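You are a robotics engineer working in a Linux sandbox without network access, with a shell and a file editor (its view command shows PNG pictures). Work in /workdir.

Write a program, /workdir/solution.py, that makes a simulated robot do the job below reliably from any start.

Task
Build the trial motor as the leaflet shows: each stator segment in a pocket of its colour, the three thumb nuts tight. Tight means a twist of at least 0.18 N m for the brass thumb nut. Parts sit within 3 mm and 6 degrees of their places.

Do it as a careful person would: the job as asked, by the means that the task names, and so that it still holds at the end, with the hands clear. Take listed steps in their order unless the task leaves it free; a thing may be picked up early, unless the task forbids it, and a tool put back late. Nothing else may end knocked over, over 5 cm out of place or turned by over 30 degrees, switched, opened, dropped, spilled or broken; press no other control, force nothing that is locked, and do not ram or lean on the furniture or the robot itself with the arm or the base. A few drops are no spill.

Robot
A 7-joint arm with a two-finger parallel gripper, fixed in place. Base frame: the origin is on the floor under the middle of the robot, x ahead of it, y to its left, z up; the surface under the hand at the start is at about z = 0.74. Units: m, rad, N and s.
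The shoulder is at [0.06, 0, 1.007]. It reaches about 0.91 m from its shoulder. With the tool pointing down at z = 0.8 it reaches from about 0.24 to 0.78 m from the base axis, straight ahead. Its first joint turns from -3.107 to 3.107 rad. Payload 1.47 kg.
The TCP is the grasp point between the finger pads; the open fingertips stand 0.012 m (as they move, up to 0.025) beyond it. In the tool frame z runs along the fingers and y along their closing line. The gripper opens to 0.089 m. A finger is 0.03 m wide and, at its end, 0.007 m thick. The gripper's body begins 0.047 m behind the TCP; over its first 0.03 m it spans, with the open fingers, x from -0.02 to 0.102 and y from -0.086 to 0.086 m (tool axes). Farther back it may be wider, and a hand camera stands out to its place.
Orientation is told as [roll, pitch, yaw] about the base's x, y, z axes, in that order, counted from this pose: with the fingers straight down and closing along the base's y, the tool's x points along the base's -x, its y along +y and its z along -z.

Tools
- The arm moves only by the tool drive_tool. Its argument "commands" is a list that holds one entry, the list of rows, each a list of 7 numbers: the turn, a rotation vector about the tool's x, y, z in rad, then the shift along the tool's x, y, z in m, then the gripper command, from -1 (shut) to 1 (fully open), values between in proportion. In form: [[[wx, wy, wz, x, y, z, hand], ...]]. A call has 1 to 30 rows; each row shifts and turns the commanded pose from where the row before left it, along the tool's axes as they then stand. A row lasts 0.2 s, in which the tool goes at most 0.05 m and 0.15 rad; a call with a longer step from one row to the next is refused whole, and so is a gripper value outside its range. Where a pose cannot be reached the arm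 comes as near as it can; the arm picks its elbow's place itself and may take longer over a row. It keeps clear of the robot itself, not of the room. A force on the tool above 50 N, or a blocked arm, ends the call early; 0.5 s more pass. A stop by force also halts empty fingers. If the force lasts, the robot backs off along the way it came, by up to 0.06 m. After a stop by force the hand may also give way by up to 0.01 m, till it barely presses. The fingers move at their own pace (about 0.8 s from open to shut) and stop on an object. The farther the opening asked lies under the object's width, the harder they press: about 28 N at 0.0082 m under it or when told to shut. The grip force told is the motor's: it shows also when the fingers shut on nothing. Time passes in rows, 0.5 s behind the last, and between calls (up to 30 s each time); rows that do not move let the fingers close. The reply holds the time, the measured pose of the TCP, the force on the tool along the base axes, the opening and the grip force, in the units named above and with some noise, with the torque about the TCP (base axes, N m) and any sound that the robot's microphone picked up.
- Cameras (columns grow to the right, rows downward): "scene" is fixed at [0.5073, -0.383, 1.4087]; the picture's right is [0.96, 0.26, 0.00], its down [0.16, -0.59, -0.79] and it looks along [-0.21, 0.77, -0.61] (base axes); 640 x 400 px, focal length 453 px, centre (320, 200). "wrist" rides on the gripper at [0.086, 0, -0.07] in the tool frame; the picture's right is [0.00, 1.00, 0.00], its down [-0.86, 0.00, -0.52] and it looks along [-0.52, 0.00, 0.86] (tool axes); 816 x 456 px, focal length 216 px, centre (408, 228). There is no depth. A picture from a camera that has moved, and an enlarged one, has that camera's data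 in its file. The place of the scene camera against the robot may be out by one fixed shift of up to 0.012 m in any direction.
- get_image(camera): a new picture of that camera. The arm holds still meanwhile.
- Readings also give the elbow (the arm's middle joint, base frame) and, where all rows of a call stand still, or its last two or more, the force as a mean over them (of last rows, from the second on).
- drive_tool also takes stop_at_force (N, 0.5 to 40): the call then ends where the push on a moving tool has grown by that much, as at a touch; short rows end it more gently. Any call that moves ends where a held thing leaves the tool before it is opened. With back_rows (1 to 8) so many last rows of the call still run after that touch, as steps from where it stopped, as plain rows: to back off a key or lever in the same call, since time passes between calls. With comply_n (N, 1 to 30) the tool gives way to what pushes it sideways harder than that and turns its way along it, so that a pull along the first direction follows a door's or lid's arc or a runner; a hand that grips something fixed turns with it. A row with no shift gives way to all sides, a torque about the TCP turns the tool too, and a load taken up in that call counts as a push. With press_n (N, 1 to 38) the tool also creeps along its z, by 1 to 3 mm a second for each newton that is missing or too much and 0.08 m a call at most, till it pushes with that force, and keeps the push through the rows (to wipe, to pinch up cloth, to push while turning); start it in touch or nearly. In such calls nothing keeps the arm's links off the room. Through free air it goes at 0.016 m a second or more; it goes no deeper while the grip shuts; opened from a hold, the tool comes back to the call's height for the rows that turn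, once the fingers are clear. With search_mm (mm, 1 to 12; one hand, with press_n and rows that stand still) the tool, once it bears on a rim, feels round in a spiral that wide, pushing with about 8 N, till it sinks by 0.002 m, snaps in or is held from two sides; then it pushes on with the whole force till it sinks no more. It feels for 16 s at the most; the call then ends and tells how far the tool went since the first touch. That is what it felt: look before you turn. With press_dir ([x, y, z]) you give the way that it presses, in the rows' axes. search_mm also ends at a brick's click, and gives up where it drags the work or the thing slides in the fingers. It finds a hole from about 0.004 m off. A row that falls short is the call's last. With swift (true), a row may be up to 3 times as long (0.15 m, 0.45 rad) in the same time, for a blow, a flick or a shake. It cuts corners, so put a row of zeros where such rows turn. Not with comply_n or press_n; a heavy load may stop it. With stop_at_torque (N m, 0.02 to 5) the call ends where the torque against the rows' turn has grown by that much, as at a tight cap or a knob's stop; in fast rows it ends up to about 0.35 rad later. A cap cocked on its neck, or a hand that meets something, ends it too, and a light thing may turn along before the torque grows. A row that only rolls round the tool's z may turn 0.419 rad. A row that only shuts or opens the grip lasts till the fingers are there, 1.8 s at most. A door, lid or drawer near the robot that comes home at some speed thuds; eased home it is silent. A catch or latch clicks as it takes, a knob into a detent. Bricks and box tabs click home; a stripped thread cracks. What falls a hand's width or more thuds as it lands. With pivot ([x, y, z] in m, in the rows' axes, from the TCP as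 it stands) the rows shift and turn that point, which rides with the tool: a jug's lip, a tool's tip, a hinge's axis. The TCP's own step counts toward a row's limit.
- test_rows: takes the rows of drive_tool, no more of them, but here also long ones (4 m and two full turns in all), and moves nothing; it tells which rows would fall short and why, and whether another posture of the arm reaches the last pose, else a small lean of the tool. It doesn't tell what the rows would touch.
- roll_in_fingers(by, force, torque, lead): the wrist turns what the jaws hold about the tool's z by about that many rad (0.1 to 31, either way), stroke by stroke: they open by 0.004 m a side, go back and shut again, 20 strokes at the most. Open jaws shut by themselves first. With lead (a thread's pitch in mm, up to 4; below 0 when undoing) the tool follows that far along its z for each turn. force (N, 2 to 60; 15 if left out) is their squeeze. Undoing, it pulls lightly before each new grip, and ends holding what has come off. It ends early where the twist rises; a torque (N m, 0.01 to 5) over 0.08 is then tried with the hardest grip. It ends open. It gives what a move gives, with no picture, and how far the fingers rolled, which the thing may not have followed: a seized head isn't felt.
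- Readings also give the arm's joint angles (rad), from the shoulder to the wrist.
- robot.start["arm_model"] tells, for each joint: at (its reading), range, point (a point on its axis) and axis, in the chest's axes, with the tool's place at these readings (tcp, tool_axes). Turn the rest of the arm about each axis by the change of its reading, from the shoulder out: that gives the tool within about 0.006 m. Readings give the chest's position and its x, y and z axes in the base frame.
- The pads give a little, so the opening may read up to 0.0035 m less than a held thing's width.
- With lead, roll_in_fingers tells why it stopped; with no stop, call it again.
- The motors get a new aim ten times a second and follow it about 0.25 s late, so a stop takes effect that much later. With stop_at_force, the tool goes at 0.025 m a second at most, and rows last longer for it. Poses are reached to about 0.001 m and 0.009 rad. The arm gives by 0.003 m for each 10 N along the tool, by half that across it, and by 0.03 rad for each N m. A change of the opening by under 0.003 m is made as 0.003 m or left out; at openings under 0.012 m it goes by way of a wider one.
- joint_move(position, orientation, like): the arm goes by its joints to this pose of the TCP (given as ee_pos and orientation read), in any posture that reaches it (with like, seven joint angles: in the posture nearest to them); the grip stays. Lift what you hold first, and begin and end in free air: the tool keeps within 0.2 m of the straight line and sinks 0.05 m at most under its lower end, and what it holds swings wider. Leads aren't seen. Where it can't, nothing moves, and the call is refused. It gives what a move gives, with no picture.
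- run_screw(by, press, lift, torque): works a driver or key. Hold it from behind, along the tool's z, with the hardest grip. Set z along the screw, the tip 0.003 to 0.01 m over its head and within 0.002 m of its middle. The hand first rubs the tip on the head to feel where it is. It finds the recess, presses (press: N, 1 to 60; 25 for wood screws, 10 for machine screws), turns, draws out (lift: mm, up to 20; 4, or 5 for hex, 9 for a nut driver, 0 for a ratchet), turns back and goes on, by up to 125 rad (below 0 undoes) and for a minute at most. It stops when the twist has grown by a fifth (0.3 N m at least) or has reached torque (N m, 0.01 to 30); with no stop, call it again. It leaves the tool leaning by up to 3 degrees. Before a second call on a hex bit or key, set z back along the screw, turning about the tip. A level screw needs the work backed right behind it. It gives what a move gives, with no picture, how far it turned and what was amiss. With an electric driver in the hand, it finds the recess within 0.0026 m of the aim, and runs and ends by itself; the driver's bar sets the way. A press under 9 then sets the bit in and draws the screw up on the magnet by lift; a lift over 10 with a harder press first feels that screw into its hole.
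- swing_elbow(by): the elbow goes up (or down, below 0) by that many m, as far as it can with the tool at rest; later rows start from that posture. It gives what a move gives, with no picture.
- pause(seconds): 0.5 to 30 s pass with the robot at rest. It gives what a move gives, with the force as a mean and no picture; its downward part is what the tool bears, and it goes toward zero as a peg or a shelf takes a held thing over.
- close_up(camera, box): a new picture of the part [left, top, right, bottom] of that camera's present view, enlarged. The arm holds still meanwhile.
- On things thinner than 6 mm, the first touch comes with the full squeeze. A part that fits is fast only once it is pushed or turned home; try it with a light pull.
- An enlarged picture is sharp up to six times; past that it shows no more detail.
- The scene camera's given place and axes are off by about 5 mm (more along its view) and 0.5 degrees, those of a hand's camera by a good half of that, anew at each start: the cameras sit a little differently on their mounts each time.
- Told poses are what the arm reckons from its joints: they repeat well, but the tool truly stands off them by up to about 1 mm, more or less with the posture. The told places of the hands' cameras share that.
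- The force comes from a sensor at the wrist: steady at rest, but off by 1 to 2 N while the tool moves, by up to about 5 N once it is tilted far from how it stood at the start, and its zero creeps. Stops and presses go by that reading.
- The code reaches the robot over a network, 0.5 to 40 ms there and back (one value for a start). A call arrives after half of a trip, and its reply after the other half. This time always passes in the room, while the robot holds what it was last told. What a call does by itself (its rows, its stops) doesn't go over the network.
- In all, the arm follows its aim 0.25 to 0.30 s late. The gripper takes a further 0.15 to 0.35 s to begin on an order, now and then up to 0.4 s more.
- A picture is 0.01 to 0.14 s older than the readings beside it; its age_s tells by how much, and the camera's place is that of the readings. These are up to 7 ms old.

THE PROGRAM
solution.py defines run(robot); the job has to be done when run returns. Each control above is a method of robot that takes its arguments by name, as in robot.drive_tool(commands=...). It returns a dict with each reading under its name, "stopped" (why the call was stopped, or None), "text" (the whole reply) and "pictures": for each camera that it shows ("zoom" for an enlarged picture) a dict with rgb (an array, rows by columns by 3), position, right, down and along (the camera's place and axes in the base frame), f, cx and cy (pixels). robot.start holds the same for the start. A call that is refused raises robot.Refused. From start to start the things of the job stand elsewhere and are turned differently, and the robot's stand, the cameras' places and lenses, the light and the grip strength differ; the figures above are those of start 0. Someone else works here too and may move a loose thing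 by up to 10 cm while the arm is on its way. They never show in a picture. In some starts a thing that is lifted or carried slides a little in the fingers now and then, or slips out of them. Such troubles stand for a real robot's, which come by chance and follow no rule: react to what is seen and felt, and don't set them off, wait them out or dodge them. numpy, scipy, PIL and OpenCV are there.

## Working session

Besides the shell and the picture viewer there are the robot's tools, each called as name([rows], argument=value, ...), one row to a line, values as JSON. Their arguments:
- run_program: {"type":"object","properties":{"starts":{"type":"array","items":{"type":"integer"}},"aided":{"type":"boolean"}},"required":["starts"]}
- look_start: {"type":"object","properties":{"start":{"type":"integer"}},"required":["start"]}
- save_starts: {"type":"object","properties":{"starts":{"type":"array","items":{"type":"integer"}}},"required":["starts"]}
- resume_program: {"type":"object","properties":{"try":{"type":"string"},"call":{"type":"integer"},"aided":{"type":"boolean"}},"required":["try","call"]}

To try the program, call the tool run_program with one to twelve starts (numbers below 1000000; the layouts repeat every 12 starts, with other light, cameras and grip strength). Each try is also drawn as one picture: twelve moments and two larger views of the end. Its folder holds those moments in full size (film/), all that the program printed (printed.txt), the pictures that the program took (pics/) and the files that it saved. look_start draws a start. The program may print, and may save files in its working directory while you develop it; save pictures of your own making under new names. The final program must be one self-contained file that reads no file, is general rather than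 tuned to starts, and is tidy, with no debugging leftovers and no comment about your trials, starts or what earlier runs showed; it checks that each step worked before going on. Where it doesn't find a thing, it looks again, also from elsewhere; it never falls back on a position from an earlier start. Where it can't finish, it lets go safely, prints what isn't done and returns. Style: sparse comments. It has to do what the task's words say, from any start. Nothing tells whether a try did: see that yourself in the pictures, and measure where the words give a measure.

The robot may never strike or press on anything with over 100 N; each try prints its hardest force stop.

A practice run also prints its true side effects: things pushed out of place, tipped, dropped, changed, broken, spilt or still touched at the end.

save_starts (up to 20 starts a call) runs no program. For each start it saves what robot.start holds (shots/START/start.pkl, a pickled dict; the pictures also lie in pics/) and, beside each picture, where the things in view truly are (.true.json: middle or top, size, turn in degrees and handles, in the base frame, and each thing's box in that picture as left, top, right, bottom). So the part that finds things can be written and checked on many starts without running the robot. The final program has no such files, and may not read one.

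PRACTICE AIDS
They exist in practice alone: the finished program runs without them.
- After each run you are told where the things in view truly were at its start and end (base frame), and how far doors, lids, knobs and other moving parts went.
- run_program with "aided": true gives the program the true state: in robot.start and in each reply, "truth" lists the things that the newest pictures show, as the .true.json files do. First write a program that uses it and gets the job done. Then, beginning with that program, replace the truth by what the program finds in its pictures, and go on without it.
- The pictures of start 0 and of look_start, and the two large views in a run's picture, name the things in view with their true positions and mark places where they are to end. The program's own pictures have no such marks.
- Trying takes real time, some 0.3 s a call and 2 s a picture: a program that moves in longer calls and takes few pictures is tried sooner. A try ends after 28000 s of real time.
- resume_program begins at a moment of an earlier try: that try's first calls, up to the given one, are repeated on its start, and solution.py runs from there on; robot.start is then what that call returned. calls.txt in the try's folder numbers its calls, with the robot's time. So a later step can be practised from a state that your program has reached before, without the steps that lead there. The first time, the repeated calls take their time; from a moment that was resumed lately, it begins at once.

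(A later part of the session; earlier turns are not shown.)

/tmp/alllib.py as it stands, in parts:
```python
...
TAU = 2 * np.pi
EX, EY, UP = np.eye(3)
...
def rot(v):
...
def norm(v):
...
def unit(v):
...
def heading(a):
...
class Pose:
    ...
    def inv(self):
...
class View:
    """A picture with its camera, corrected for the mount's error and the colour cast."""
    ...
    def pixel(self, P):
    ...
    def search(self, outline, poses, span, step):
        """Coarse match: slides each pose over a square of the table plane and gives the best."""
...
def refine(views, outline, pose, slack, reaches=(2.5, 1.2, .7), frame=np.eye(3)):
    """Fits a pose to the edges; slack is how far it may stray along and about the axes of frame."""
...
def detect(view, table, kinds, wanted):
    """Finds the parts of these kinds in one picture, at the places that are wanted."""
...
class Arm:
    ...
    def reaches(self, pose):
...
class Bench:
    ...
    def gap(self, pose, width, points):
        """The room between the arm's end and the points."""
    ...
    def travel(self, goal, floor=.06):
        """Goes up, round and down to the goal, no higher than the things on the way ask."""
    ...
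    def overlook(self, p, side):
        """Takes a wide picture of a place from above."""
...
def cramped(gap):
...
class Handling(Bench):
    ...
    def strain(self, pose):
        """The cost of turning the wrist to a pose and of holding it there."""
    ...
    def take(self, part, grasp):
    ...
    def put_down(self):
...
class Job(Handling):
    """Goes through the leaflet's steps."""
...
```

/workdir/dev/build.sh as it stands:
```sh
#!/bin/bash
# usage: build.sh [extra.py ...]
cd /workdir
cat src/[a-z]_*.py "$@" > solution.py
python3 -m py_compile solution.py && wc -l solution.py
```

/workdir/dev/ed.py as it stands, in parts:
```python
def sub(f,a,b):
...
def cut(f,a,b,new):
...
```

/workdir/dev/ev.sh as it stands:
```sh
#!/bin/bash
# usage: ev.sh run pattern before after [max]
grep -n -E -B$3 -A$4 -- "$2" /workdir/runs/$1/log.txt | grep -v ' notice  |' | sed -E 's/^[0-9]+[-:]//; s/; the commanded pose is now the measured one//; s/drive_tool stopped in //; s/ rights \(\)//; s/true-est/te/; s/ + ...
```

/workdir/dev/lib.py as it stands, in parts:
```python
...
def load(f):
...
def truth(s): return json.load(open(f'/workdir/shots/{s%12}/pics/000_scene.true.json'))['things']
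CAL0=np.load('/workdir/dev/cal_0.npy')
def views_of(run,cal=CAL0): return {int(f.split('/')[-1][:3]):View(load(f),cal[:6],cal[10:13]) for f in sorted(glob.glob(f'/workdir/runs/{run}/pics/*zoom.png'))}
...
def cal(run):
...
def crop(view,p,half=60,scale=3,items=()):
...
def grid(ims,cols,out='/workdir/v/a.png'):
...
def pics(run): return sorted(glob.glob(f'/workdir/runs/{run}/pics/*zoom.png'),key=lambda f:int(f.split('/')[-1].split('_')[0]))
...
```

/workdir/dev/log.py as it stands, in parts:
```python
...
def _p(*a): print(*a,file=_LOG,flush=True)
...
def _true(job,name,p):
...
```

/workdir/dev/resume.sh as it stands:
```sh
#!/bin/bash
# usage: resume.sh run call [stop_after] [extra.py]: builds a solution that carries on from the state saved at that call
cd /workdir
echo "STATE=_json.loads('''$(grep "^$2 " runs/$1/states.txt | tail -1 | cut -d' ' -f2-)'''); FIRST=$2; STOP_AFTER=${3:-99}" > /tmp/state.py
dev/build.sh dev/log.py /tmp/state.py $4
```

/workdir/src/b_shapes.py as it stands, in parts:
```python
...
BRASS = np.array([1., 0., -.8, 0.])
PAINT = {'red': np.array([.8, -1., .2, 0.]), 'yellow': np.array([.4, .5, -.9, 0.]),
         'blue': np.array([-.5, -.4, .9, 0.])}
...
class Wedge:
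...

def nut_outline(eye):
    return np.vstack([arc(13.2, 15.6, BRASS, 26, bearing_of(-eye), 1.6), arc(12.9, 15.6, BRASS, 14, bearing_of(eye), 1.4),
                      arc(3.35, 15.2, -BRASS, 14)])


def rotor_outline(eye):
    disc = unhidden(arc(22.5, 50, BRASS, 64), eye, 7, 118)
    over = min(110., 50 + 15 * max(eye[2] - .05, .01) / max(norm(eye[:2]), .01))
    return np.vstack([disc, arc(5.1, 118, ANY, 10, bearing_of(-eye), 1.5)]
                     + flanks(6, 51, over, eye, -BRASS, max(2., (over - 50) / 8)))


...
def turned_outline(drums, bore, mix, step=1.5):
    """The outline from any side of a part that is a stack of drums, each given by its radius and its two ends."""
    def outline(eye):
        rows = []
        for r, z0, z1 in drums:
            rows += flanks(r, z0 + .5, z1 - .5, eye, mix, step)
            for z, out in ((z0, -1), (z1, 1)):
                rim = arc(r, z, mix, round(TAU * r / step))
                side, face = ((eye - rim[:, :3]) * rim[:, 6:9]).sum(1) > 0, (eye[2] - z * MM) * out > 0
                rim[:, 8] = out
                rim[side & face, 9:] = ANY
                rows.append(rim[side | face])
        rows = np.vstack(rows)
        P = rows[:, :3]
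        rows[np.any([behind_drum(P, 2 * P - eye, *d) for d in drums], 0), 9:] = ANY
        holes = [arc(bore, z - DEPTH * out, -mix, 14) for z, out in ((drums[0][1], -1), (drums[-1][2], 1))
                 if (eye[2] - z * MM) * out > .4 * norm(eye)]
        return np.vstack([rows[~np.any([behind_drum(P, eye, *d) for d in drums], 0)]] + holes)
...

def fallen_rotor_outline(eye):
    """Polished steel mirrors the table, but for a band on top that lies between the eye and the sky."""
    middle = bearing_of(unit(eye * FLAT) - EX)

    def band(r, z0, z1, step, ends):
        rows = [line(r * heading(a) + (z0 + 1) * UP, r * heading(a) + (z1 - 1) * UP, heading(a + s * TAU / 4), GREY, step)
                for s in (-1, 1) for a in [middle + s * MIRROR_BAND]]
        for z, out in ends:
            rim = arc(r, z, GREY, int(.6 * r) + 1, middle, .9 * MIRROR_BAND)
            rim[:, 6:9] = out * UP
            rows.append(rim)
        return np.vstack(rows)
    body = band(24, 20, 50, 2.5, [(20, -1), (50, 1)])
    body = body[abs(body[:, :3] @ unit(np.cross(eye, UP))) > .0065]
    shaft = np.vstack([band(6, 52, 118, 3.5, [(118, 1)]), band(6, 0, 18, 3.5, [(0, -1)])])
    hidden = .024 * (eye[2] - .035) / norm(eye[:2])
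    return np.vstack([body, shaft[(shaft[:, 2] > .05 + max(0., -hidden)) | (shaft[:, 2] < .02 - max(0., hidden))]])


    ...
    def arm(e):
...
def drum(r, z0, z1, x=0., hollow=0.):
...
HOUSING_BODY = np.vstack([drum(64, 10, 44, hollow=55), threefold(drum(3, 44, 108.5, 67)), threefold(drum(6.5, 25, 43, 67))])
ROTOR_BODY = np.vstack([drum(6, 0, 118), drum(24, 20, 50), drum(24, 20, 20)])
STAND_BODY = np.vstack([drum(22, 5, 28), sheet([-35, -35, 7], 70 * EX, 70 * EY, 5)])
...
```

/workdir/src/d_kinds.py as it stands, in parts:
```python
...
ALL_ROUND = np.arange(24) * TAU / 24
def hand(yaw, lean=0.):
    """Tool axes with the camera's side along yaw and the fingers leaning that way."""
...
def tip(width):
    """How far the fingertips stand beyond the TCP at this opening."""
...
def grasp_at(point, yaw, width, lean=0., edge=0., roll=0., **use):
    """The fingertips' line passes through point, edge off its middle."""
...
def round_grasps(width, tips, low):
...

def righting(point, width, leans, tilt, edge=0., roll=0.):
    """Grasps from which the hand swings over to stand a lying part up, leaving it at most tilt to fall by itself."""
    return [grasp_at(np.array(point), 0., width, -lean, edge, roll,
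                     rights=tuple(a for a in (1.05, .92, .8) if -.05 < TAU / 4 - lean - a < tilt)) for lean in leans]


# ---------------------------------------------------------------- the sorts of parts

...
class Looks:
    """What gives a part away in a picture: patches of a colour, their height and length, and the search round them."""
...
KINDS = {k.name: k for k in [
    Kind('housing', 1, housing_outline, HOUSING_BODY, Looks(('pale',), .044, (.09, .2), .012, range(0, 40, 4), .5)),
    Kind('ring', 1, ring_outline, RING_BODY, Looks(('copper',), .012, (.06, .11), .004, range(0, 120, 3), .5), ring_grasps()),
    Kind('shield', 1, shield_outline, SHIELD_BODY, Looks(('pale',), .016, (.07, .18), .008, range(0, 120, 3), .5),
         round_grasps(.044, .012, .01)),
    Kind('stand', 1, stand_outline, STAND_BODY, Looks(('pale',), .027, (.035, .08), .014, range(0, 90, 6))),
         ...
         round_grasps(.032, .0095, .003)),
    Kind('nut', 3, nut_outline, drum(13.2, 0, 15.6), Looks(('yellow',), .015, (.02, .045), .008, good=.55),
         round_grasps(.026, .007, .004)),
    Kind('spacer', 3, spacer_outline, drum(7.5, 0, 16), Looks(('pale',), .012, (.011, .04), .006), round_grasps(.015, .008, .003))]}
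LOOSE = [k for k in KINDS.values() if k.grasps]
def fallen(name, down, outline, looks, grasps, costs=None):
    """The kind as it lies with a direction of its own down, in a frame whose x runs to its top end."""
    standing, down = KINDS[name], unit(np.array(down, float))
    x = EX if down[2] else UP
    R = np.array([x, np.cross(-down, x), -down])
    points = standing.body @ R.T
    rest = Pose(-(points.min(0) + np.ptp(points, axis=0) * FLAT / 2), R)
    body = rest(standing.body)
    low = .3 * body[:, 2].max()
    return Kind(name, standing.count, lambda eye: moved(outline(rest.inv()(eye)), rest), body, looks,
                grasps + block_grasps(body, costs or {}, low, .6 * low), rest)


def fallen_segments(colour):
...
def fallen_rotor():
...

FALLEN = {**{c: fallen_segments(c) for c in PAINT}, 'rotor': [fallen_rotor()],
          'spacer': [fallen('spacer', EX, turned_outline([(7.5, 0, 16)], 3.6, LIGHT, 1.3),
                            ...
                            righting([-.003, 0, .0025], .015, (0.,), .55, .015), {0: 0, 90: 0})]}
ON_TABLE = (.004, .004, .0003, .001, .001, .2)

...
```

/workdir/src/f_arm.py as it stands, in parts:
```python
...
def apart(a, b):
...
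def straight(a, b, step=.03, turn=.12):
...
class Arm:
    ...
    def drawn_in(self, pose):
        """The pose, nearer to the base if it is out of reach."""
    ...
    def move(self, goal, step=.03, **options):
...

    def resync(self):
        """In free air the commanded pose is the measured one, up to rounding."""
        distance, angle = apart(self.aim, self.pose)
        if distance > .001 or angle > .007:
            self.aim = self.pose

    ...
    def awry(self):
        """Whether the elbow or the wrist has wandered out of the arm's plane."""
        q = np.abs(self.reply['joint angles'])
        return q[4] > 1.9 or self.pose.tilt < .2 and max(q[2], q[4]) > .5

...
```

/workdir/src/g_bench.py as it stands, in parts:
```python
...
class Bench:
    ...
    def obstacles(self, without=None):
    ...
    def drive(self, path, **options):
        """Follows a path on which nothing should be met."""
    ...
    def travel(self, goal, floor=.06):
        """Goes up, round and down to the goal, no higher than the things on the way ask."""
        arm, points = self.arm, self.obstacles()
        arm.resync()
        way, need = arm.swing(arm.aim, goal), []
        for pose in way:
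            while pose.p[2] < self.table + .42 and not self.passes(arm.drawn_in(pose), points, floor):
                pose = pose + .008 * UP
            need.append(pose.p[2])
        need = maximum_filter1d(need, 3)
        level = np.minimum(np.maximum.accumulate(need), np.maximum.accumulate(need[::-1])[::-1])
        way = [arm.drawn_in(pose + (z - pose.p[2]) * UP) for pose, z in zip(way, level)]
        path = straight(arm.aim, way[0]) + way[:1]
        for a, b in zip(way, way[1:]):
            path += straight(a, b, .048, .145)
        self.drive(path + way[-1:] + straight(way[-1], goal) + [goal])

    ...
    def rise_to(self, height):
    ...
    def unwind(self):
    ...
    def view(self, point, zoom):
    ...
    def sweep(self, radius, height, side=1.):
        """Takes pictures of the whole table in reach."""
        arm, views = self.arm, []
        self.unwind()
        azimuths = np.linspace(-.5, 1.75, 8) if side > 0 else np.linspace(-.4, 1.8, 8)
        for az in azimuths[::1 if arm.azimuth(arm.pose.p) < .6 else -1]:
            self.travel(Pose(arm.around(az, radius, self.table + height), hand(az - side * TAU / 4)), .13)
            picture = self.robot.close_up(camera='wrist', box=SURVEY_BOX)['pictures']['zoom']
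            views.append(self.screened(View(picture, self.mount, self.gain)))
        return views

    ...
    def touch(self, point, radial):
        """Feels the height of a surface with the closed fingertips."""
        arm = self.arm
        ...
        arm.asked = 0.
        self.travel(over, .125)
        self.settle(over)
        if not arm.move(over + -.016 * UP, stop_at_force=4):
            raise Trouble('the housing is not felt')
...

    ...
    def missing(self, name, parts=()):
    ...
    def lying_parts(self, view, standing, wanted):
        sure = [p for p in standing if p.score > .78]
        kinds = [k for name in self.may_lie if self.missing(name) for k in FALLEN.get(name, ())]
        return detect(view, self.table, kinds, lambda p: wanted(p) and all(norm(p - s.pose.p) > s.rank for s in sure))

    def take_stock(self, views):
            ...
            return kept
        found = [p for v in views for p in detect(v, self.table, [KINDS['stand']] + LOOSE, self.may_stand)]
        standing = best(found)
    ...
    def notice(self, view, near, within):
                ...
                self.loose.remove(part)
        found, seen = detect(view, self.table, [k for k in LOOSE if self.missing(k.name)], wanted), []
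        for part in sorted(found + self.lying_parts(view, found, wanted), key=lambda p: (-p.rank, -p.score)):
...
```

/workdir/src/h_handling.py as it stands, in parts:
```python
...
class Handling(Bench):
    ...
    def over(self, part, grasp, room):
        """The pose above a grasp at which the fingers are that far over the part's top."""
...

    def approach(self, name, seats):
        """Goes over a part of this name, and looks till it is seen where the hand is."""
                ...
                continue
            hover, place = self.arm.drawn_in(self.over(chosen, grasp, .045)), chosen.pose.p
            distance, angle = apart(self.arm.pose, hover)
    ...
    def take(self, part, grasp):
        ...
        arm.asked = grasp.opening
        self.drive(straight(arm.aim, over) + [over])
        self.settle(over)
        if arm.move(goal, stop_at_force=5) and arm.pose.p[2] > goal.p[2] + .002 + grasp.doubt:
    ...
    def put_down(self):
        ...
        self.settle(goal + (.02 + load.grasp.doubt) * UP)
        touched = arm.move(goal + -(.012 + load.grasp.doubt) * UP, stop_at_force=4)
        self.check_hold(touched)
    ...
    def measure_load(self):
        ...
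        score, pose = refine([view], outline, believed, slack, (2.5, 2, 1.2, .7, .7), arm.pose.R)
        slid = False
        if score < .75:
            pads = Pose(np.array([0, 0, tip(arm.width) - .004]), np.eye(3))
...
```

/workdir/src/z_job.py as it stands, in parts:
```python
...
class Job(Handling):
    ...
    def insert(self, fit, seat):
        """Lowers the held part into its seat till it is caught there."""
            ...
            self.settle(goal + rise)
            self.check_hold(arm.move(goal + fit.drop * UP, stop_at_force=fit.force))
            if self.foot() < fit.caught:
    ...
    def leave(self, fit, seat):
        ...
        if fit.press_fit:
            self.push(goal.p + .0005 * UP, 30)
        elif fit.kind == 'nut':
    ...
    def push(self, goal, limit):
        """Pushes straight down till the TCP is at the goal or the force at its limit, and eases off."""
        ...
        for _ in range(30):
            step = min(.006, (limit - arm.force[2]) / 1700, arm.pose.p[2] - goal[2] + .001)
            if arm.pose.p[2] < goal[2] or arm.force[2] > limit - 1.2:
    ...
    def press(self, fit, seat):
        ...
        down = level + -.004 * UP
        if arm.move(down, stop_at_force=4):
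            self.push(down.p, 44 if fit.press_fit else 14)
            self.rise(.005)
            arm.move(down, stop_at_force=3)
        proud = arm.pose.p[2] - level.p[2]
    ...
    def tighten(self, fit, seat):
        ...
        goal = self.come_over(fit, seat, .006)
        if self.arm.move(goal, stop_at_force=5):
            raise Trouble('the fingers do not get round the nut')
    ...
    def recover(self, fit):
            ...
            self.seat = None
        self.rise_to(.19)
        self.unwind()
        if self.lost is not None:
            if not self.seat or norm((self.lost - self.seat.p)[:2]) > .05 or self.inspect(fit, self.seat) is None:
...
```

```bash
cd /workdir/dev; cat > /tmp/e.py <<'EOF'
import sys; sys.path.insert(0,'/workdir/dev')
from ed import *
B,D,F,G,H,Z=('src/'+f for f in ('b_shapes.py','d_kinds.py','f_arm.py','g_bench.py','h_handling.py','z_job.py'))
sub(B,'z - DEPTH * out','z - .5 * out')
cut(B,'def nut_outline','def rotor_outline','')
sub(B,'def fallen_rotor_outline','''nut_outline = turned_outline([(7.8, 0, 6), (13.4, 6, 15.6)], 3.3, BRASS)


def fallen_rotor_outline''')
sub(B,'ROTOR_BODY =','NUT_BODY = np.vstack([drum(7.8, 0, 0), drum(13.4, 6, 15.6)])\nROTOR_BODY =')
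cut(D,'def righting','# ---------------------------------------------------------------- the sorts','''def righting(point, width, leans, tilt, edge=0., roll=0., turn=TAU / 4, yaw=0.):
    """Grasps from which the hand swings over to turn a part up, leaving it at most tilt to fall by itself."""
    return [grasp_at(np.array(point), yaw, width, -lean, edge, roll,
                     rights=tuple(a for a in (1.05, .92, .8) if -.05 < turn - lean - a < tilt)) for lean in leans]


''')
sub(D,"nut_outline, drum(13.2, 0, 15.6), Looks(('yellow',), .015, (.02, .045), .008, good=.55),\n         round_grasps(.026, .007, .004)),",
 "nut_outline, NUT_BODY, Looks(('yellow',), .015, (.02, .045), .008), round_grasps(.026, .007, .004)),")
sub(D,"    x = EX if down[2] else UP\n","    x = EX if down[2] == 1 else unit(UP - down[2] * down)\n")
sub(D,"FALLEN = {**{c: fallen_segments(c) for c in PAINT}, 'rotor': [fallen_rotor()],",'''def fallen_nuts():
    """Upside down, from where it is first stood on its rim; on its rim; and leaning on its collar."""
    looks = Looks(('yellow',), .014, (.01, .045), .012, range(0, 360, 10))
    flips = [g for a in ALL_ROUND for g in righting([0, 0, .0049], .026, (.24,), .3, .001, yaw=a)]
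    return [fallen('nut', UP, nut_outline, KINDS['nut'].looks, flips, {a: 0 for a in range(0, 180, 30)}),
            fallen('nut', EX, nut_outline, looks, righting([.0023, 0, .0115], .026, (.35, .2), .45, .007), {0: 0, 90: 0}),
            fallen('nut', [6, 0, -5.6], nut_outline, looks, righting([0, 0, .01], .026, (0.,), .3, .008, turn=.82), {0: 0})]


FALLEN = {**{c: fallen_segments(c) for c in PAINT}, 'rotor': [fallen_rotor()], 'nut': fallen_nuts(),''')
sub(D,"ON_TABLE = (","AT_FIRST_SIGHT = LOOSE + FALLEN['nut'][:1]\nON_TABLE = (")
sub(G,"[KINDS['stand']] + LOOSE, self.may_stand","[KINDS['stand']] + AT_FIRST_SIGHT, self.may_stand")
sub(G,"[k for k in LOOSE if self.missing(k.name)], wanted), []","[k for k in AT_FIRST_SIGHT if self.missing(k.name)], wanted), []")
sub(G,"for k in FALLEN.get(name, ())]","for k in FALLEN.get(name, ()) if k not in AT_FIRST_SIGHT]")
# posture
sub(F,"return q[4] > 1.9 or self.pose.tilt < .2 and max(q[2], q[4]) > .5","return q[4] > 1.9 or q[5] < .2 or self.pose.tilt < .2 and max(q[2], q[4]) > .5")
sub(F,"q = np.abs(self.reply['joint angles'])","q = np.array(self.reply['joint angles'])\n        q[:5] = abs(q[:5])")
sub(F,"    def resync(self):",'''    def feel(self, goal, force):
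        """Goes slowly towards the goal till something is touched."""
        return self.move(goal, .0025, stop_at_force=force)

    def resync(self):''')
sub(G,"        arm, points = self.arm, self.obstacles()\n        arm.resync()\n","""        arm, points = self.arm, self.obstacles()
        distance, angle = apart(arm.pose, goal)
        if not self.load and (distance > .1 or angle > .5):
            self.unwind()
        arm.resync()
""")
sub(G,"        arm, views = self.arm, []\n        self.unwind()\n","        arm, views = self.arm, []\n")
sub(G,"arm.move(over + -.016 * UP, stop_at_force=4)","arm.feel(over + -.016 * UP, 4)")
sub(H,"            self.unwind()\n            choice","            choice")
sub(H,"    def approach(self",'''    def station(self, part, grasp):
        """The pose from which the part is looked at before it is taken; its camera looks from above."""
        pose = self.over(part, grasp, .045)
        if pose.R[2, 0] < -.1:
            pose = Pose(part.pose.p + (part.kind.height + .06) * UP - .03 * heading(pose.yaw), hand(pose.yaw))
        return self.arm.drawn_in(pose)

    def approach(self''')
sub(H,"self.arm.drawn_in(self.over(chosen, grasp, .045)), chosen.pose.p","self.station(chosen, grasp), chosen.pose.p")
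sub(H,"        self.drive(straight(arm.aim, over) + [over])\n","""        if apart(arm.aim, over)[1] > .15:
            self.drive(straight(arm.aim, arm.drawn_in(over + .03 * UP)))
        self.drive(straight(arm.aim, over) + [over])
""")
sub(H,"arm.move(goal, stop_at_force=5)","arm.feel(goal, 5)")
sub(H,"arm.move(goal + -(.012 + load.grasp.doubt) * UP, stop_at_force=4)","arm.feel(goal + -(.012 + load.grasp.doubt) * UP, 4)")
sub(Z,"arm.move(goal + fit.drop * UP, stop_at_force=fit.force)","arm.feel(goal + fit.drop * UP, fit.force)")
sub(Z,"arm.move(down, stop_at_force=4)","arm.feel(down, 4)")
sub(Z,"arm.move(down, stop_at_force=3)","arm.feel(down, 3)")
sub(Z,"self.arm.move(goal, stop_at_force=5)","self.arm.feel(goal, 5)")
sub(Z,"step = min(.006, (limit","step = min(.004, (limit")
sub(Z,"        self.rise_to(.19)\n        self.unwind()\n","        self.rise_to(.19)\n")
EOF
python3 /tmp/e.py; cd ..; sed -n '/----/,$p' runs/023_start0/log.txt | head -12; sed -n '/^#3[0-9] /,/^#6[0-9] /p' runs/023_start0/trace.txt | head -0; awk '{n=substr($1,2)+0} n>=38 && n<=70' runs/023_start0/trace.txt | cut -c1-125 | sed -E 's/ +/ /g'
```

```text
#34 ---- bearing
#36 t91 notice red90(90,533) bea96(19,503) | 20
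#36 t91 approach bea96(19,503) lean 0.00 tw 1.4 cost 0.0 open 48 suits 1 rights () true-est [0.7 0.1 0.2] yaw 162.0 tilt 0
#42 t99 take w32.0 F[ 0.  -0.1 -0.7] q[ 0.1 -0.1  1.4]
#44 t103 measure_load  0.96 d[-0.1  0.1 -0.1] r[-0.  -0.1 -0. ] w32.0 true-est [0.7 0.  0.7] yaw 145.0 tilt 1
#47 t107 foot 27.0 F[0.2 0.1 0.1]
#52 t111 push left -0.2 w32.0
#67 t127 push left 3.5 w0.0
#70 t130 press proud -0.4
#73 ---- red
#75 t137 notice red92(449,517) | 19
#75 t137 approach red92(449,517) lean 0.00 tw 1.5 cost 0.0 open 46 suits 1 rights () true-est [0.6 0.2 0.1] yaw -33.0 tilt 0
#38 93.8 drive 2 [ 19.5 504.8 789. ] [ 0.1 0. -164.5] F [-0.3 -0.2 0.2] T [ 4. -4. 2.] w47.6 g0 q 1.52 0.39 0.14 2.09
#39 94.7 drive 2 [ 18.9 503.5 788.8] [ -0.4 0. -164. ] F [-0.3 -0.2 0. ] T [ 4. -3. 1.] w47.6 g0 q 1.51 0.38 0.14 2.10
#40 95.9 drive 1 [ 18.9 503.6 774.1] [ -0.3 0. -164. ] F [-0.1 0.2 0.4] T [-1. -1. 1.] w47.6 g0 q 1.52 0.42 0.14 2.11
#41 97.8 drive 1 [ 18.9 503.6 774.2] [ -0.4 0. -164. ] F [ 0.1 -0.3 0.2] T [3. 3. 1.] w32.0 g28 q 1.52 0.42 0.14 2.11 -
#42 98.7 drive 2 [ 18.6 503.4 788.6] [ -0.4 0. -164. ] F [ 0. -0.1 -0.7] T [4. 1. 1.] w32.0 g28 q 1.51 0.38 0.14 2.11 -
#43 102.7 drive 17 [307. 448.3 834.6] [ 0.5 0. 179.7] F [-0.4 -0.2 -0.6] T [ 3. -5. 1.] w32.0 g28 q 1.10 0.32 -0.03 2.0
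#45 103.7 drive 2 [307.1 448.8 826.8] [ -0.5 0.3 -179.7] F [-0.1 -0.1 0.1] T [ 2. -1. 1.] w32.0 g27 q 1.14 0.32 -0.07 2
#46 104.7 drive 2 [307.2 449. 826.7] [ 0.1 -0.1 179.8] F [-0.3 0.1 -0.4] T [-1. -3. 1.] w32.0 g28 q 1.14 0.33 -0.07 2.05
#47 106.8 drive 2 [307. 449.6 801.1] [ 0.1 -0.1 179.8] F [0.2 0.1 0.1] T [ 8. -3. -3.] w32.0 g27 q 1.13 0.38 -0.07 2.06 0.
#48 107.5 drive 1 [306.9 449.5 801.1] [ 0. 0. 179.8] F [-0.5 -1.1 6.6] T [ 1. -1. 1.] w32.0 g28 q 1.13 0.38 -0.07 2.06
#49 108.2 drive 1 [306.7 449.3 800.1] [ -0.2 0.1 179.8] F [-2.5 -3.2 14. ] T [-8. 6. 1.] w32.0 g28 q 1.13 0.38 -0.07 2.07
#50 109.0 drive 1 [307.1 449.2 798.8] [ -0.4 0.2 179.9] F [-2.3 -3.2 17.7] T [-9. 1. 4.] w32.0 g28 q 1.13 0.38 -0.07 2.07
#51 109.7 drive 1 [307. 449.3 797.2] [ -0.7 0.4 179.8] F [-0.3 -0.4 17. ] T [ 0. -5. 2.] w32.0 g28 q 1.13 0.38 -0.07 2.08
#52 110.7 drive 2 [307.1 449.4 797.1] [ -0.4 0.1 179.8] F [ 1.4 2.3 -1.2] T [25. -8. 4.] w32.0 g28 q 1.13 0.38 -0.07 2.07
#53 111.6 drive 1 [306.2 448.6 796.8] [ 0.2 -0.3 179.9] F [-1.7 -0.1 -1.7] T [ 3. -3. 1.] w39.2 g0 q 1.13 0.39 -0.06 2.06 
#54 113.2 drive 5 [306.7 448.6 867.5] [ 0.2 -0.3 179.8] F [-0.1 -0.1 0.2] T [1. 0. 1.] w40.0 g0 q 1.13 0.26 -0.06 2.01 0.0
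#55 114.6 drive 1 [306.6 448.6 867.5] [ 0.2 -0.3 179.8] F [-0.1 -0.1 -0.1] T [ 2. -1. 1.] w0.0 g22 q 1.13 0.26 -0.06 2.01 
#56 116.5 drive 7 [308.1 448.6 830.9] [ 0.1 0.2 179.8] F [0.2 0.4 0.1] T [-6. 3. 0.] w0.0 g22 q 1.12 0.32 -0.06 2.05 0.0
#57 117.4 drive 2 [306.7 449.6 830.1] [ 0.1 0.2 179.9] F [ 0.1 -0.1 0. ] T [2. 1. 1.] w0.0 g23 q 1.12 0.32 -0.06 2.05 0.0
#58 118.4 drive 2 [307.8 449. 830.3] [ -0.3 -0.4 -179.6] F [-0.3 0. 0.2] T [ 1. -4. 1.] w0.0 g23 q 1.11 0.32 -0.05 2.
#59 119.3 drive 2 [307.6 449.1 830.2] [ 0.1 0.2 179.9] F [0. 0.2 0. ] T [-2. 0. 1.] w0.0 g23 q 1.12 0.32 -0.06 2.05 0.0
#60 121.2 drive 2 [307.3 448.6 804.8] [ 0.1 0.1 179.9] F [ 0.1 -0.3 0.9] T [2. 3. 1.] w0.0 g22 q 1.12 0.37 -0.05 2.06 0.0
#61 122.0 drive 1 [307.4 448.6 804.6] [ 0. 0. 179.9] F [-2.2 -4.8 11.7] T [-8. 24. 5.] w0.0 g22 q 1.11 0.37 -0.05 2.06 
#62 122.7 drive 1 [306.9 448.6 804.1] [ -0.3 0.3 179.9] F [-2.7 -4.8 18.7] T [-15. 12. 5.] w0.0 g22 q 1.11 0.37 -0.05 2.
#63 123.4 drive 1 [306.7 448.5 802.3] [ -0.5 0.6 179.8] F [-3.5 -6.7 26.1] T [-14. 9. 0.] w0.0 g21 q 1.12 0.37 -0.05 2.
#64 124.2 drive 1 [306.8 448.4 802.3] [ -0.8 0.6 179.8] F [-3.9 -6.1 32.2] T [-20. 18. -1.] w0.0 g22 q 1.11 0.37 -0.05 2.
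#65 124.9 drive 1 [306.7 448.3 802.3] [ -1.1 0.6 179.8] F [-4.1 -5.1 37.9] T [-22. 25. -3.] w0.0 g22 q 1.11 0.36 -0.04 2.
#66 125.7 drive 1 [306.7 448.2 802.3] [ -1.4 0.7 179.8] F [-2.8 -5.5 43.7] T [-23. 35. -1.] w0.0 g22 q 1.11 0.36 -0.04 2.
#67 126.8 drive 3 [307.5 448.8 802.5] [ 0.1 0.2 179.9] F [-0.4 -0.2 1.1] T [1. 0. 1.] w0.0 g22 q 1.11 0.37 -0.04 2.06 0.0
#68 127.8 drive 2 [307.7 448.6 807.2] [ 0. 0.2 179.9] F [-0.1 -0.3 0. ] T [ 6. -2. 1.] w0.0 g22 q 1.11 0.36 -0.04 2.06 
#69 128.8 drive 1 [307.6 448.4 802.6] [ 0.1 0.2 179.9] F [-0.3 -0.3 1.1] T [-4. 0. 1.] w0.0 g22 q 1.11 0.37 -0.04 2.07 
#70 130.4 drive 5 [307.8 449. 862.8] [ 0. 0.2 179.9] F [-0.1 -0.1 -0.1] T [ 3. -3. 1.] w0.0 g23 q 1.11 0.27 -0.04 2.02 
```

```bash
cd /workdir/dev; cat > /tmp/e.py <<'EOF'
import sys; sys.path.insert(0,'/workdir/dev')
from ed import *
B,D,F,G,H,Z=('src/'+f for f in ('b_shapes.py','d_kinds.py','f_arm.py','g_bench.py','h_handling.py','z_job.py'))
sub(Z,"self.push(goal.p + .0005 * UP, 30)","self.push(goal.p + .005 * UP, 30)")
cut(H,"        slid = False\n","# ------" if False else None,'''        slid, pads = False, Pose(np.array([0, 0, tip(arm.width) - .004]), np.eye(3))
        for pitches in ((0,), (-.3, -.2, -.1, .1, .2, .3)):
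            if score < .75:
                poses = [arm.pose @ pads @ Pose(z * UP, rot(a * EY)) @ pads.inv() @ load.held
                         for z in np.arange(-.003, .01, .003) for a in pitches]
                rough = view.search(outline, poses, .009, .0015)[1]
                loose = refine([view], outline, rough, (.003, .002, .003, .02, .08, .04), (2, 1.2, .7, .7), arm.pose.R)
                if loose[0] > max(score + .15, .55):
                    (score, pose), slid = loose, True
        if score > .4:
            load.held = arm.pose.inv() @ pose
        return slid or score <= .4


''')
EOF
python3 /tmp/e.py; cd ..; cut -c1-4 runs/023_start11/states.txt | tr '\n' ' '; dev/ev.sh 023_start11 '#5[4-9][0-9] ' 0 0 40; dev/resume.sh 023_start11 566
```

```text
35 { 48 { 81 { 96 { 110  126  154  166  198  215  230  249  281  304  320  346  372  392  409  427  445  455  471  510  532  542  566  616  656  690  733  769  803  841  884  893  #542 t1028 notice nut77(790,-5) nut74(552,83) | 2
#542 ---- nut
#544 t1032 notice nut75(551,82) | 2
#544 t1032 approach nut75(551,82) lean 0.00 tw -1.7 cost 0.0 open 42 suits 1 
#550 t1039 take w25.6 F[-0.9 -0.1 -1.6] q[ 0.2 -0.1 -1.6]
#552 t1043 measure_load 0.68 0.72 d[ 0.9 -0.5 -0. ] r[ 0. -0. -0.] w25.6 
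#554 t1046 foot 105.9 F[-0.7 0. -0.3]
--
 !! #559 roll_in_fingers it turns too hard, or the strokes slip, at about 0.26 N m
--
 !! #561 roll_in_fingers the twist at the wrist rose to the torque asked for
--
#561 t1215 turn 36.7
#564 t1217 inspect nut 0.76 high -0.7 
#566 ---- nut
#568 t1226 notice nut79(795,-6) | 1
#568 t1226 approach nut79(795,-6) lean 0.35 tw 0.1 cost 0.7 open 42 suits 0 
#572 t1230 take w25.9 F[-0.5 -0.5 -1.7] q[ 0.1 -0.2 0.2]
#580 t1241 put_down nut100(716,65) q[ 0.2 -0.2 0.2]
#582 t1244 notice nut75(718,66) | 1
#582 t1244 approach nut75(718,66) lean 0.00 tw 0.0 cost 0.0 open 42 suits 1 
#587 t1249 take w25.9 F[-0.2 0.1 -1.7] q[ 0.2 -0.2 0.1]
#589 t1254 measure_load 0.11 0.28 d[0. 0. 0.] r[0. 0. 0.] w25.9 
#591 t1257 foot 108.5 F[-0.8 0.3 -0.3]
#593 t1258 measure_load 0.31 0.32 d[0. 0. 0.] r[0. 0. 0.] w25.9 
#596 t1261 foot 108.1 F[-0.8 -0.8 -0.5]
#598 t1262 measure_load 0.33 0.30 d[0. 0. 0.] r[0. 0. 0.] w25.9 
1892 solution.py
```

resume_program(try="023_start11", call=566, aided=true)

```text
start 11: the program ran to its end; ended at 1562 s after 85 calls; force stops 1, the hardest at 58 N; side effects: none; picture: runs/024_start11/film.png
truly, at the start (base frame, m): trial motor housing middle [0.414, 0.414, 0.794], turned -45.0 degrees; red stator segment middle [0.247, 0.491, 0.762], turned 47.0 degrees; yellow stator segment middle [0.284, 0.691, 0.762], turned 11.0 degrees; blue stator segment middle [0.373, 0.692, 0.762], turned 157.0 degrees; red stator segment middle [0.122, 0.695, 0.762], turned -52.0 degrees; yellow stator segment middle [0.496, 0.496, 0.762], turned -33.0 degrees; blue stator segment middle [0.192, 0.414, 0.762], turned 89.0 degrees; red stator segment middle [0.337, 0.556, 0.762], turned -137.0 degrees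; yellow stator segment middle [0.13, 0.54, 0.762], turned -91.0 degrees; blue stator segment middle [0.427, 0.602, 0.762], turned -24.0 degrees; motor bearing middle [0.117, 0.469, 0.748], turned -120.0 degrees; motor bearing middle [0.323, 0.635, 0.748], turned -67.0 degrees; magnet rotor middle [0.797, 0.163, 0.799], turned 37.0 degrees; terminal ring middle [0.423, 0.241, 0.749], turned 138.0 degrees; three-armed end shield middle [0.598, 0.351, 0.749], turned 120.0 degrees; white spacer middle [0.491, 0.065, 0.748], turned 36.0 degrees
truly, at the end (base frame, m): trial motor housing middle [0.414, 0.414, 0.794], turned -45.0 degrees; red stator segment middle [0.373, 0.424, 0.792], turned 75.0 degrees; yellow stator segment middle [0.377, 0.397, 0.792], turned 115.0 degrees; blue stator segment middle [0.396, 0.376, 0.792], turned 155.0 degrees; red stator segment middle [0.443, 0.443, 0.792], turned -44.0 degrees; yellow stator segment middle [0.418, 0.455, 0.792], turned -5.0 degrees; blue stator segment middle [0.39, 0.448, 0.792], turned 35.0 degrees; red stator segment middle [0.425, 0.374, 0.792], turned -165.0 degrees; yellow stator segment middle [0.447, 0.39, 0.792], turned -125.0 degrees; blue stator segment middle [0.454, 0.418, 0.792], turned -85.0 degrees; motor bearing middle [0.414, 0.415, 0.852], turned -165.0 degrees; magnet rotor middle [0.414, 0.414, 0.819], turned 64.0 degrees; terminal ring middle [0.404, 0.406, 0.822], turned -165.0 degrees; three-armed end shield middle [0.404, 0.405, 0.843], turned -165.0 degrees; white spacer middle [0.452, 0.359, 0.826], turned 131.0 degrees; brass thumb nut middle [0.452, 0.359, 0.848], turned 1.0 degrees
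The motor is built, and its nuts are tight.
```

```bash
cd /workdir; ls runs | tail -2; dev/ev.sh 024_start11 '.' 0 0 70
```

```text
023_start8
024_start11
#569 ---- nut
#571 t1228 notice nut/0/82(793,-6) | 1
#573 t1234 notice nut/0/86(793,-7) | 1
#573 t1234 approach nut/0/86(793,-7) lean 0.24 tw -1.9 cost 0.0 open 42 suits 0 rights (1.05,) 
#578 t1243 take w26.2 F[-0.8 0. -1.7] q[ 0.3 -0.6 -1.6]
#582 t1254 put_down nut100(708,64) q[-0.5 -0.2 0.5]
 joint_move #584 [ 0.2 0.1 -0.1 1.7 0. 1.3 -0. ]
#586 t1263 notice nut/2/82(685,67) | 1
#588 t1269 notice nut/2/70(685,66) | 1
#588 t1269 approach nut/2/70(685,66) lean 0.00 tw -2.4 cost 0.0 open 42 suits 0 rights (0.8,) 
#595 t1279 take w25.9 F[-0.9 0.1 -1.8] q[ 0.4 -0.4 -2.2]
#601 t1293 put_down nut100(691,63) q[ 0.1 0.1 -0.1]
 joint_move #603 [ 0.1 0.1 -0. 1.7 0. 1.3 -0. ]
#605 t1302 notice nut93(690,63) | 1
#605 t1302 approach nut93(690,63) lean 0.00 tw -0.1 cost 0.0 open 42 suits 1 
#610 t1308 take w26.2 F[-0.4 -0.3 -1.1] q[ 0. -0. -0.1]
#612 t1313 measure_load 0.72 0.73 d[ 0.6 -0.5 0. ] r[-0. 0. -0.] w25.9 
#616 t1318 foot 106.0 F[-0.2 0.1 -0.5]
 roll 13.003 6 [442. 474.3 875.5]
 roll 13.003 6 [442. 474.3 870.8]
 roll 13.003 6 [441.7 474.5 871.7]
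 !! #624 roll_in_fingers the twist at the wrist rose to the torque asked for
 roll 0.017 2 [441.5 474.4 871.7]
#624 t1488 turn 39.0
#627 t1491 inspect nut 0.79 high -0.5 
 !! #633 roll_in_fingers the twist at the wrist rose to the torque asked for
 roll 0.017 2 [451.5 359.4 869.8]
#633 t1513 turn 0.0
 !! #640 roll_in_fingers the twist at the wrist rose to the torque asked for
 roll 0.297 2 [346.8 408.1 869.8]
#640 t1534 turn 0.3
 !! #648 roll_in_fingers the twist at the wrist rose to the torque asked for
 roll 0.017 2 [441.2 474.2 869.4]
#648 t1558 turn 0.0
cpu 2
```

```bash
cd /workdir/dev; cat > topple.py <<'EOF'


# ---- dev: topples parts before the step, then lets the job find them
def topple(s, name, yaw_off=0., back=.3, fwd=1.05, tips=.005, drop=0., spin=0.):
    arm=s.arm
    part,_=s.approach(name,[])
    k=part.kind; w={'nut':.026,'spacer':.015,'bearing':.032}.get(name,.03)
    best=None
    for a in ([0,np.pi] if name in PAINT else ALL_ROUND):
        if name in PAINT and spin: a+=TAU/4; w=.0374
        g=grasp_at(tips*UP,a,w,-back,rights=(fwd,),opening=w+.016)
        pose=part.pose@g.pose
        if arm.reaches(pose):
            c=s.strain(pose)+cramped(s.gap(pose,w+.016,s.obstacles(part)))
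            if best is None or c<best[0]: best=(c,g)
    g=best[1]; arm.asked=g.opening
    s.travel(s.over(part,g,.03)); s.take(part,g)
    s.attitudes=lambda az:[(hand(az+yaw_off,fwd),0)]
    s.put_down(); del s.attitudes
    s.rise_to(.19)
    p=s.loose[-1].pose.p
    for side in (1,-1):
        v=s.overlook(p,side); _p('#%d TOPPLED %s at %s'%(s.robot.n,name,p*1e3),_true(s,name,p+.01*UP))
_mp2=Job.mount_part
def _m2(s,fit):
    while TOPPLES:
        a,k=TOPPLES.pop(0); topple(s,*a,**k)
    return _mp2(s,fit)
Job.mount_part=_m2
EOF
cat > t11.py <<'EOF'
from lib import *
c=cal('023_start11'); ims=[]
for f in pics('024_start11')[:8]:
    v=View(load(f),c[:6],c[10:13])
    found=detect(v,.74,[KINDS['nut']]+FALLEN['nut'],lambda p:norm(p[:2]-[.74,.03])<.09)
    print(f[-14:],[(([KINDS['nut']]+FALLEN['nut']).index(p.kind),round(p.score,2)) for p in found])
    if found:
        b=max(found,key=lambda p:p.score); p=b.pose.p
        ims.append(cv2.resize(crop(v,p+.008*UP,int(.022/v.pixel(p)),6,[b]),(280,280),interpolation=cv2.INTER_AREA))
grid(ims,3)
EOF
ls ../runs/024_start11/pics | head -20 | tr '\n' ' '; python3 t11.py
```

```text
620_zoom.json 620_zoom.png 623_zoom.json 623_zoom.png 625_zoom.json 625_zoom.png 627_zoom.json 627_zoom.png 640_zoom.json 640_zoom.png 643_zoom.json 643_zoom.png 660_zoom.json 660_zoom.png 667_zoom.json 667_zoom.png 684_zoom.json 684_zoom.png 686_zoom.json 686_zoom.png s/620_zoom.png []
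s/623_zoom.png []
s/625_zoom.png [(1, np.float64(0.83))]
s/627_zoom.png [(1, np.float64(0.85))]
s/640_zoom.png [(3, np.float64(0.83))]
s/643_zoom.png [(3, np.float64(0.69))]
s/660_zoom.png [(0, np.float64(0.93))]
s/667_zoom.png []
```

View /workdir/v/a.png

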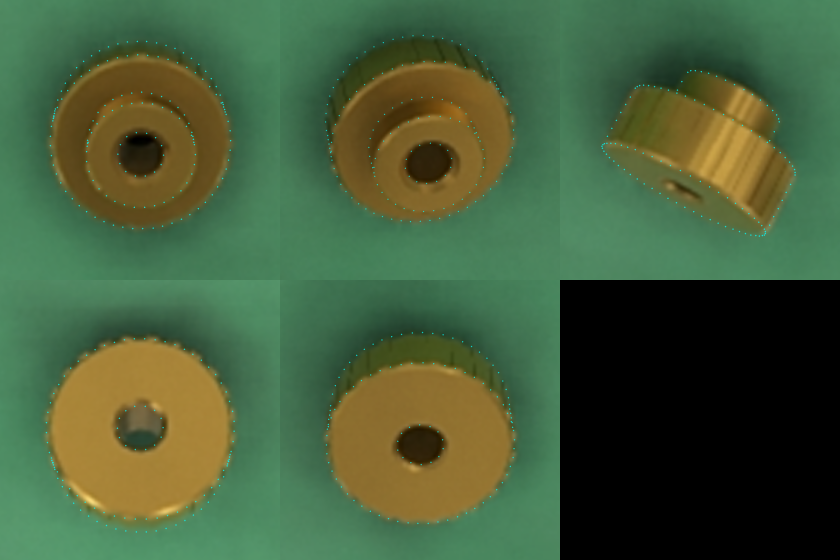

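```bash
cd /workdir; sed -i 's/    p=s.loose\[-1\].pose.p/    p=s.loose.pop().pose.p/' dev/topple.py; grep -n -- '----' runs/023_start0/log.txt | sed -E 's/^[0-9]+://' | tr '\n' ' '
```

```text
#34 ---- bearing #73 ---- red #89 ---- red #107 ---- red #124 ---- yellow #139 ---- yellow #158 ---- yellow #189 ---- blue #212 ---- blue #229 ---- blue #250 ---- rotor #267 ---- ring #287 ---- spacer #306 ---- spacer #325 ---- spacer #345 ---- shield #361 ---- bearing #420 ---- nut #449 ---- nut #474 ---- nut 
```

```bash
cd /workdir; cat dev/topple.py > /tmp/x.py; echo "TOPPLES=[(('spacer',),{}),(('spacer',),dict(yaw_off=-1.)),(('nut',),dict(back=.42,tips=.009)),(('nut',),dict(back=.42,tips=.009,yaw_off=1.)),(('bearing',),dict(back=.35,tips=.007))]" >> /tmp/x.py; dev/resume.sh 023_start0 287 99 /tmp/x.py
```

```text
1922 solution.py
```

resume_program(try="023_start0", call=287, aided=true)

```text
start 0: the program ran to its end; ended at 3370 s after 1730 calls; force stops 0; side effects: none; picture: runs/025_start0/film.png
truly, at the start (base frame, m): trial motor housing middle [0.308, 0.449, 0.794], turned -45.0 degrees; red stator segment middle [0.45, 0.518, 0.762], turned -33.0 degrees; yellow stator segment middle [0.125, 0.451, 0.762], turned -56.0 degrees; blue stator segment middle [0.125, 0.668, 0.762], turned -125.0 degrees; red stator segment middle [0.214, 0.609, 0.762], turned -87.0 degrees; yellow stator segment middle [0.214, 0.704, 0.762], turned -6.0 degrees; blue stator segment middle [-0.052, 0.567, 0.762], turned -65.0 degrees; red stator segment middle [0.091, 0.533, 0.762], turned 35.0 degrees; yellow stator segment middle [0.347, 0.639, 0.762], turned -59.0 degrees; blue stator segment middle [0.052, 0.685, 0.762], turned -120.0 degrees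; motor bearing middle [0.02, 0.504, 0.748], turned 162.0 degrees; motor bearing middle [0.237, 0.367, 0.748], turned 118.0 degrees; magnet rotor middle [0.629, 0.214, 0.799], turned 55.0 degrees; terminal ring middle [0.337, 0.265, 0.749], turned 153.0 degrees; three-armed end shield middle [0.506, 0.388, 0.749], turned 25.0 degrees; white spacer middle [0.463, 0.162, 0.748], turned 165.0 degrees
truly, at the end (base frame, m): trial motor housing middle [0.308, 0.449, 0.794], turned -45.0 degrees; yellow stator segment middle [0.341, 0.425, 0.792], turned -125.0 degrees; blue stator segment middle [0.29, 0.412, 0.792], turned 155.0 degrees; red stator segment middle [0.318, 0.41, 0.792], turned -165.0 degrees; yellow stator segment middle [0.271, 0.432, 0.792], turned 115.0 degrees; blue stator segment middle [0.349, 0.453, 0.792], turned -85.0 degrees; motor bearing middle [0.149, 0.523, 0.755], turned -9.0 degrees; magnet rotor middle [0.308, 0.45, 0.819], turned 88.0 degrees; terminal ring middle [0.299, 0.441, 0.822], turned -165.0 degrees; three-armed end shield middle [0.305, 0.462, 0.843], turned 75.0 degrees; white spacer middle [0.346, 0.394, 0.826], turned -75.0 degrees; white spacer middle [0.241, 0.443, 0.826], turned -8.0 degrees; brass thumb nut middle [0.578, 0.059, 0.748], turned 72.0 degrees; brass thumb nut middle [0.515, 0.145, 0.753], turned 165.0 degrees
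Trying again, as the bearing is not found in reach.
Trying again, as the bearing is not found in reach.
Trying again, as the bearing is not found in reach.
Trying again, as the bearing is not found in reach.
Trying again, as the bearing is not found in reach.
Trying again, as the bearing is not found in reach.
Trying again, as the bearing is not found in reach.
Trying again, as the bearing is not found in reach.
Trying again, as the bearing is not found in reach.
Trying again, as the bearing is not found in reach.
Stopped, as the step with the bearing keeps failing. Not done: bearing, nut, nut, nut, the last check of the nuts.
```

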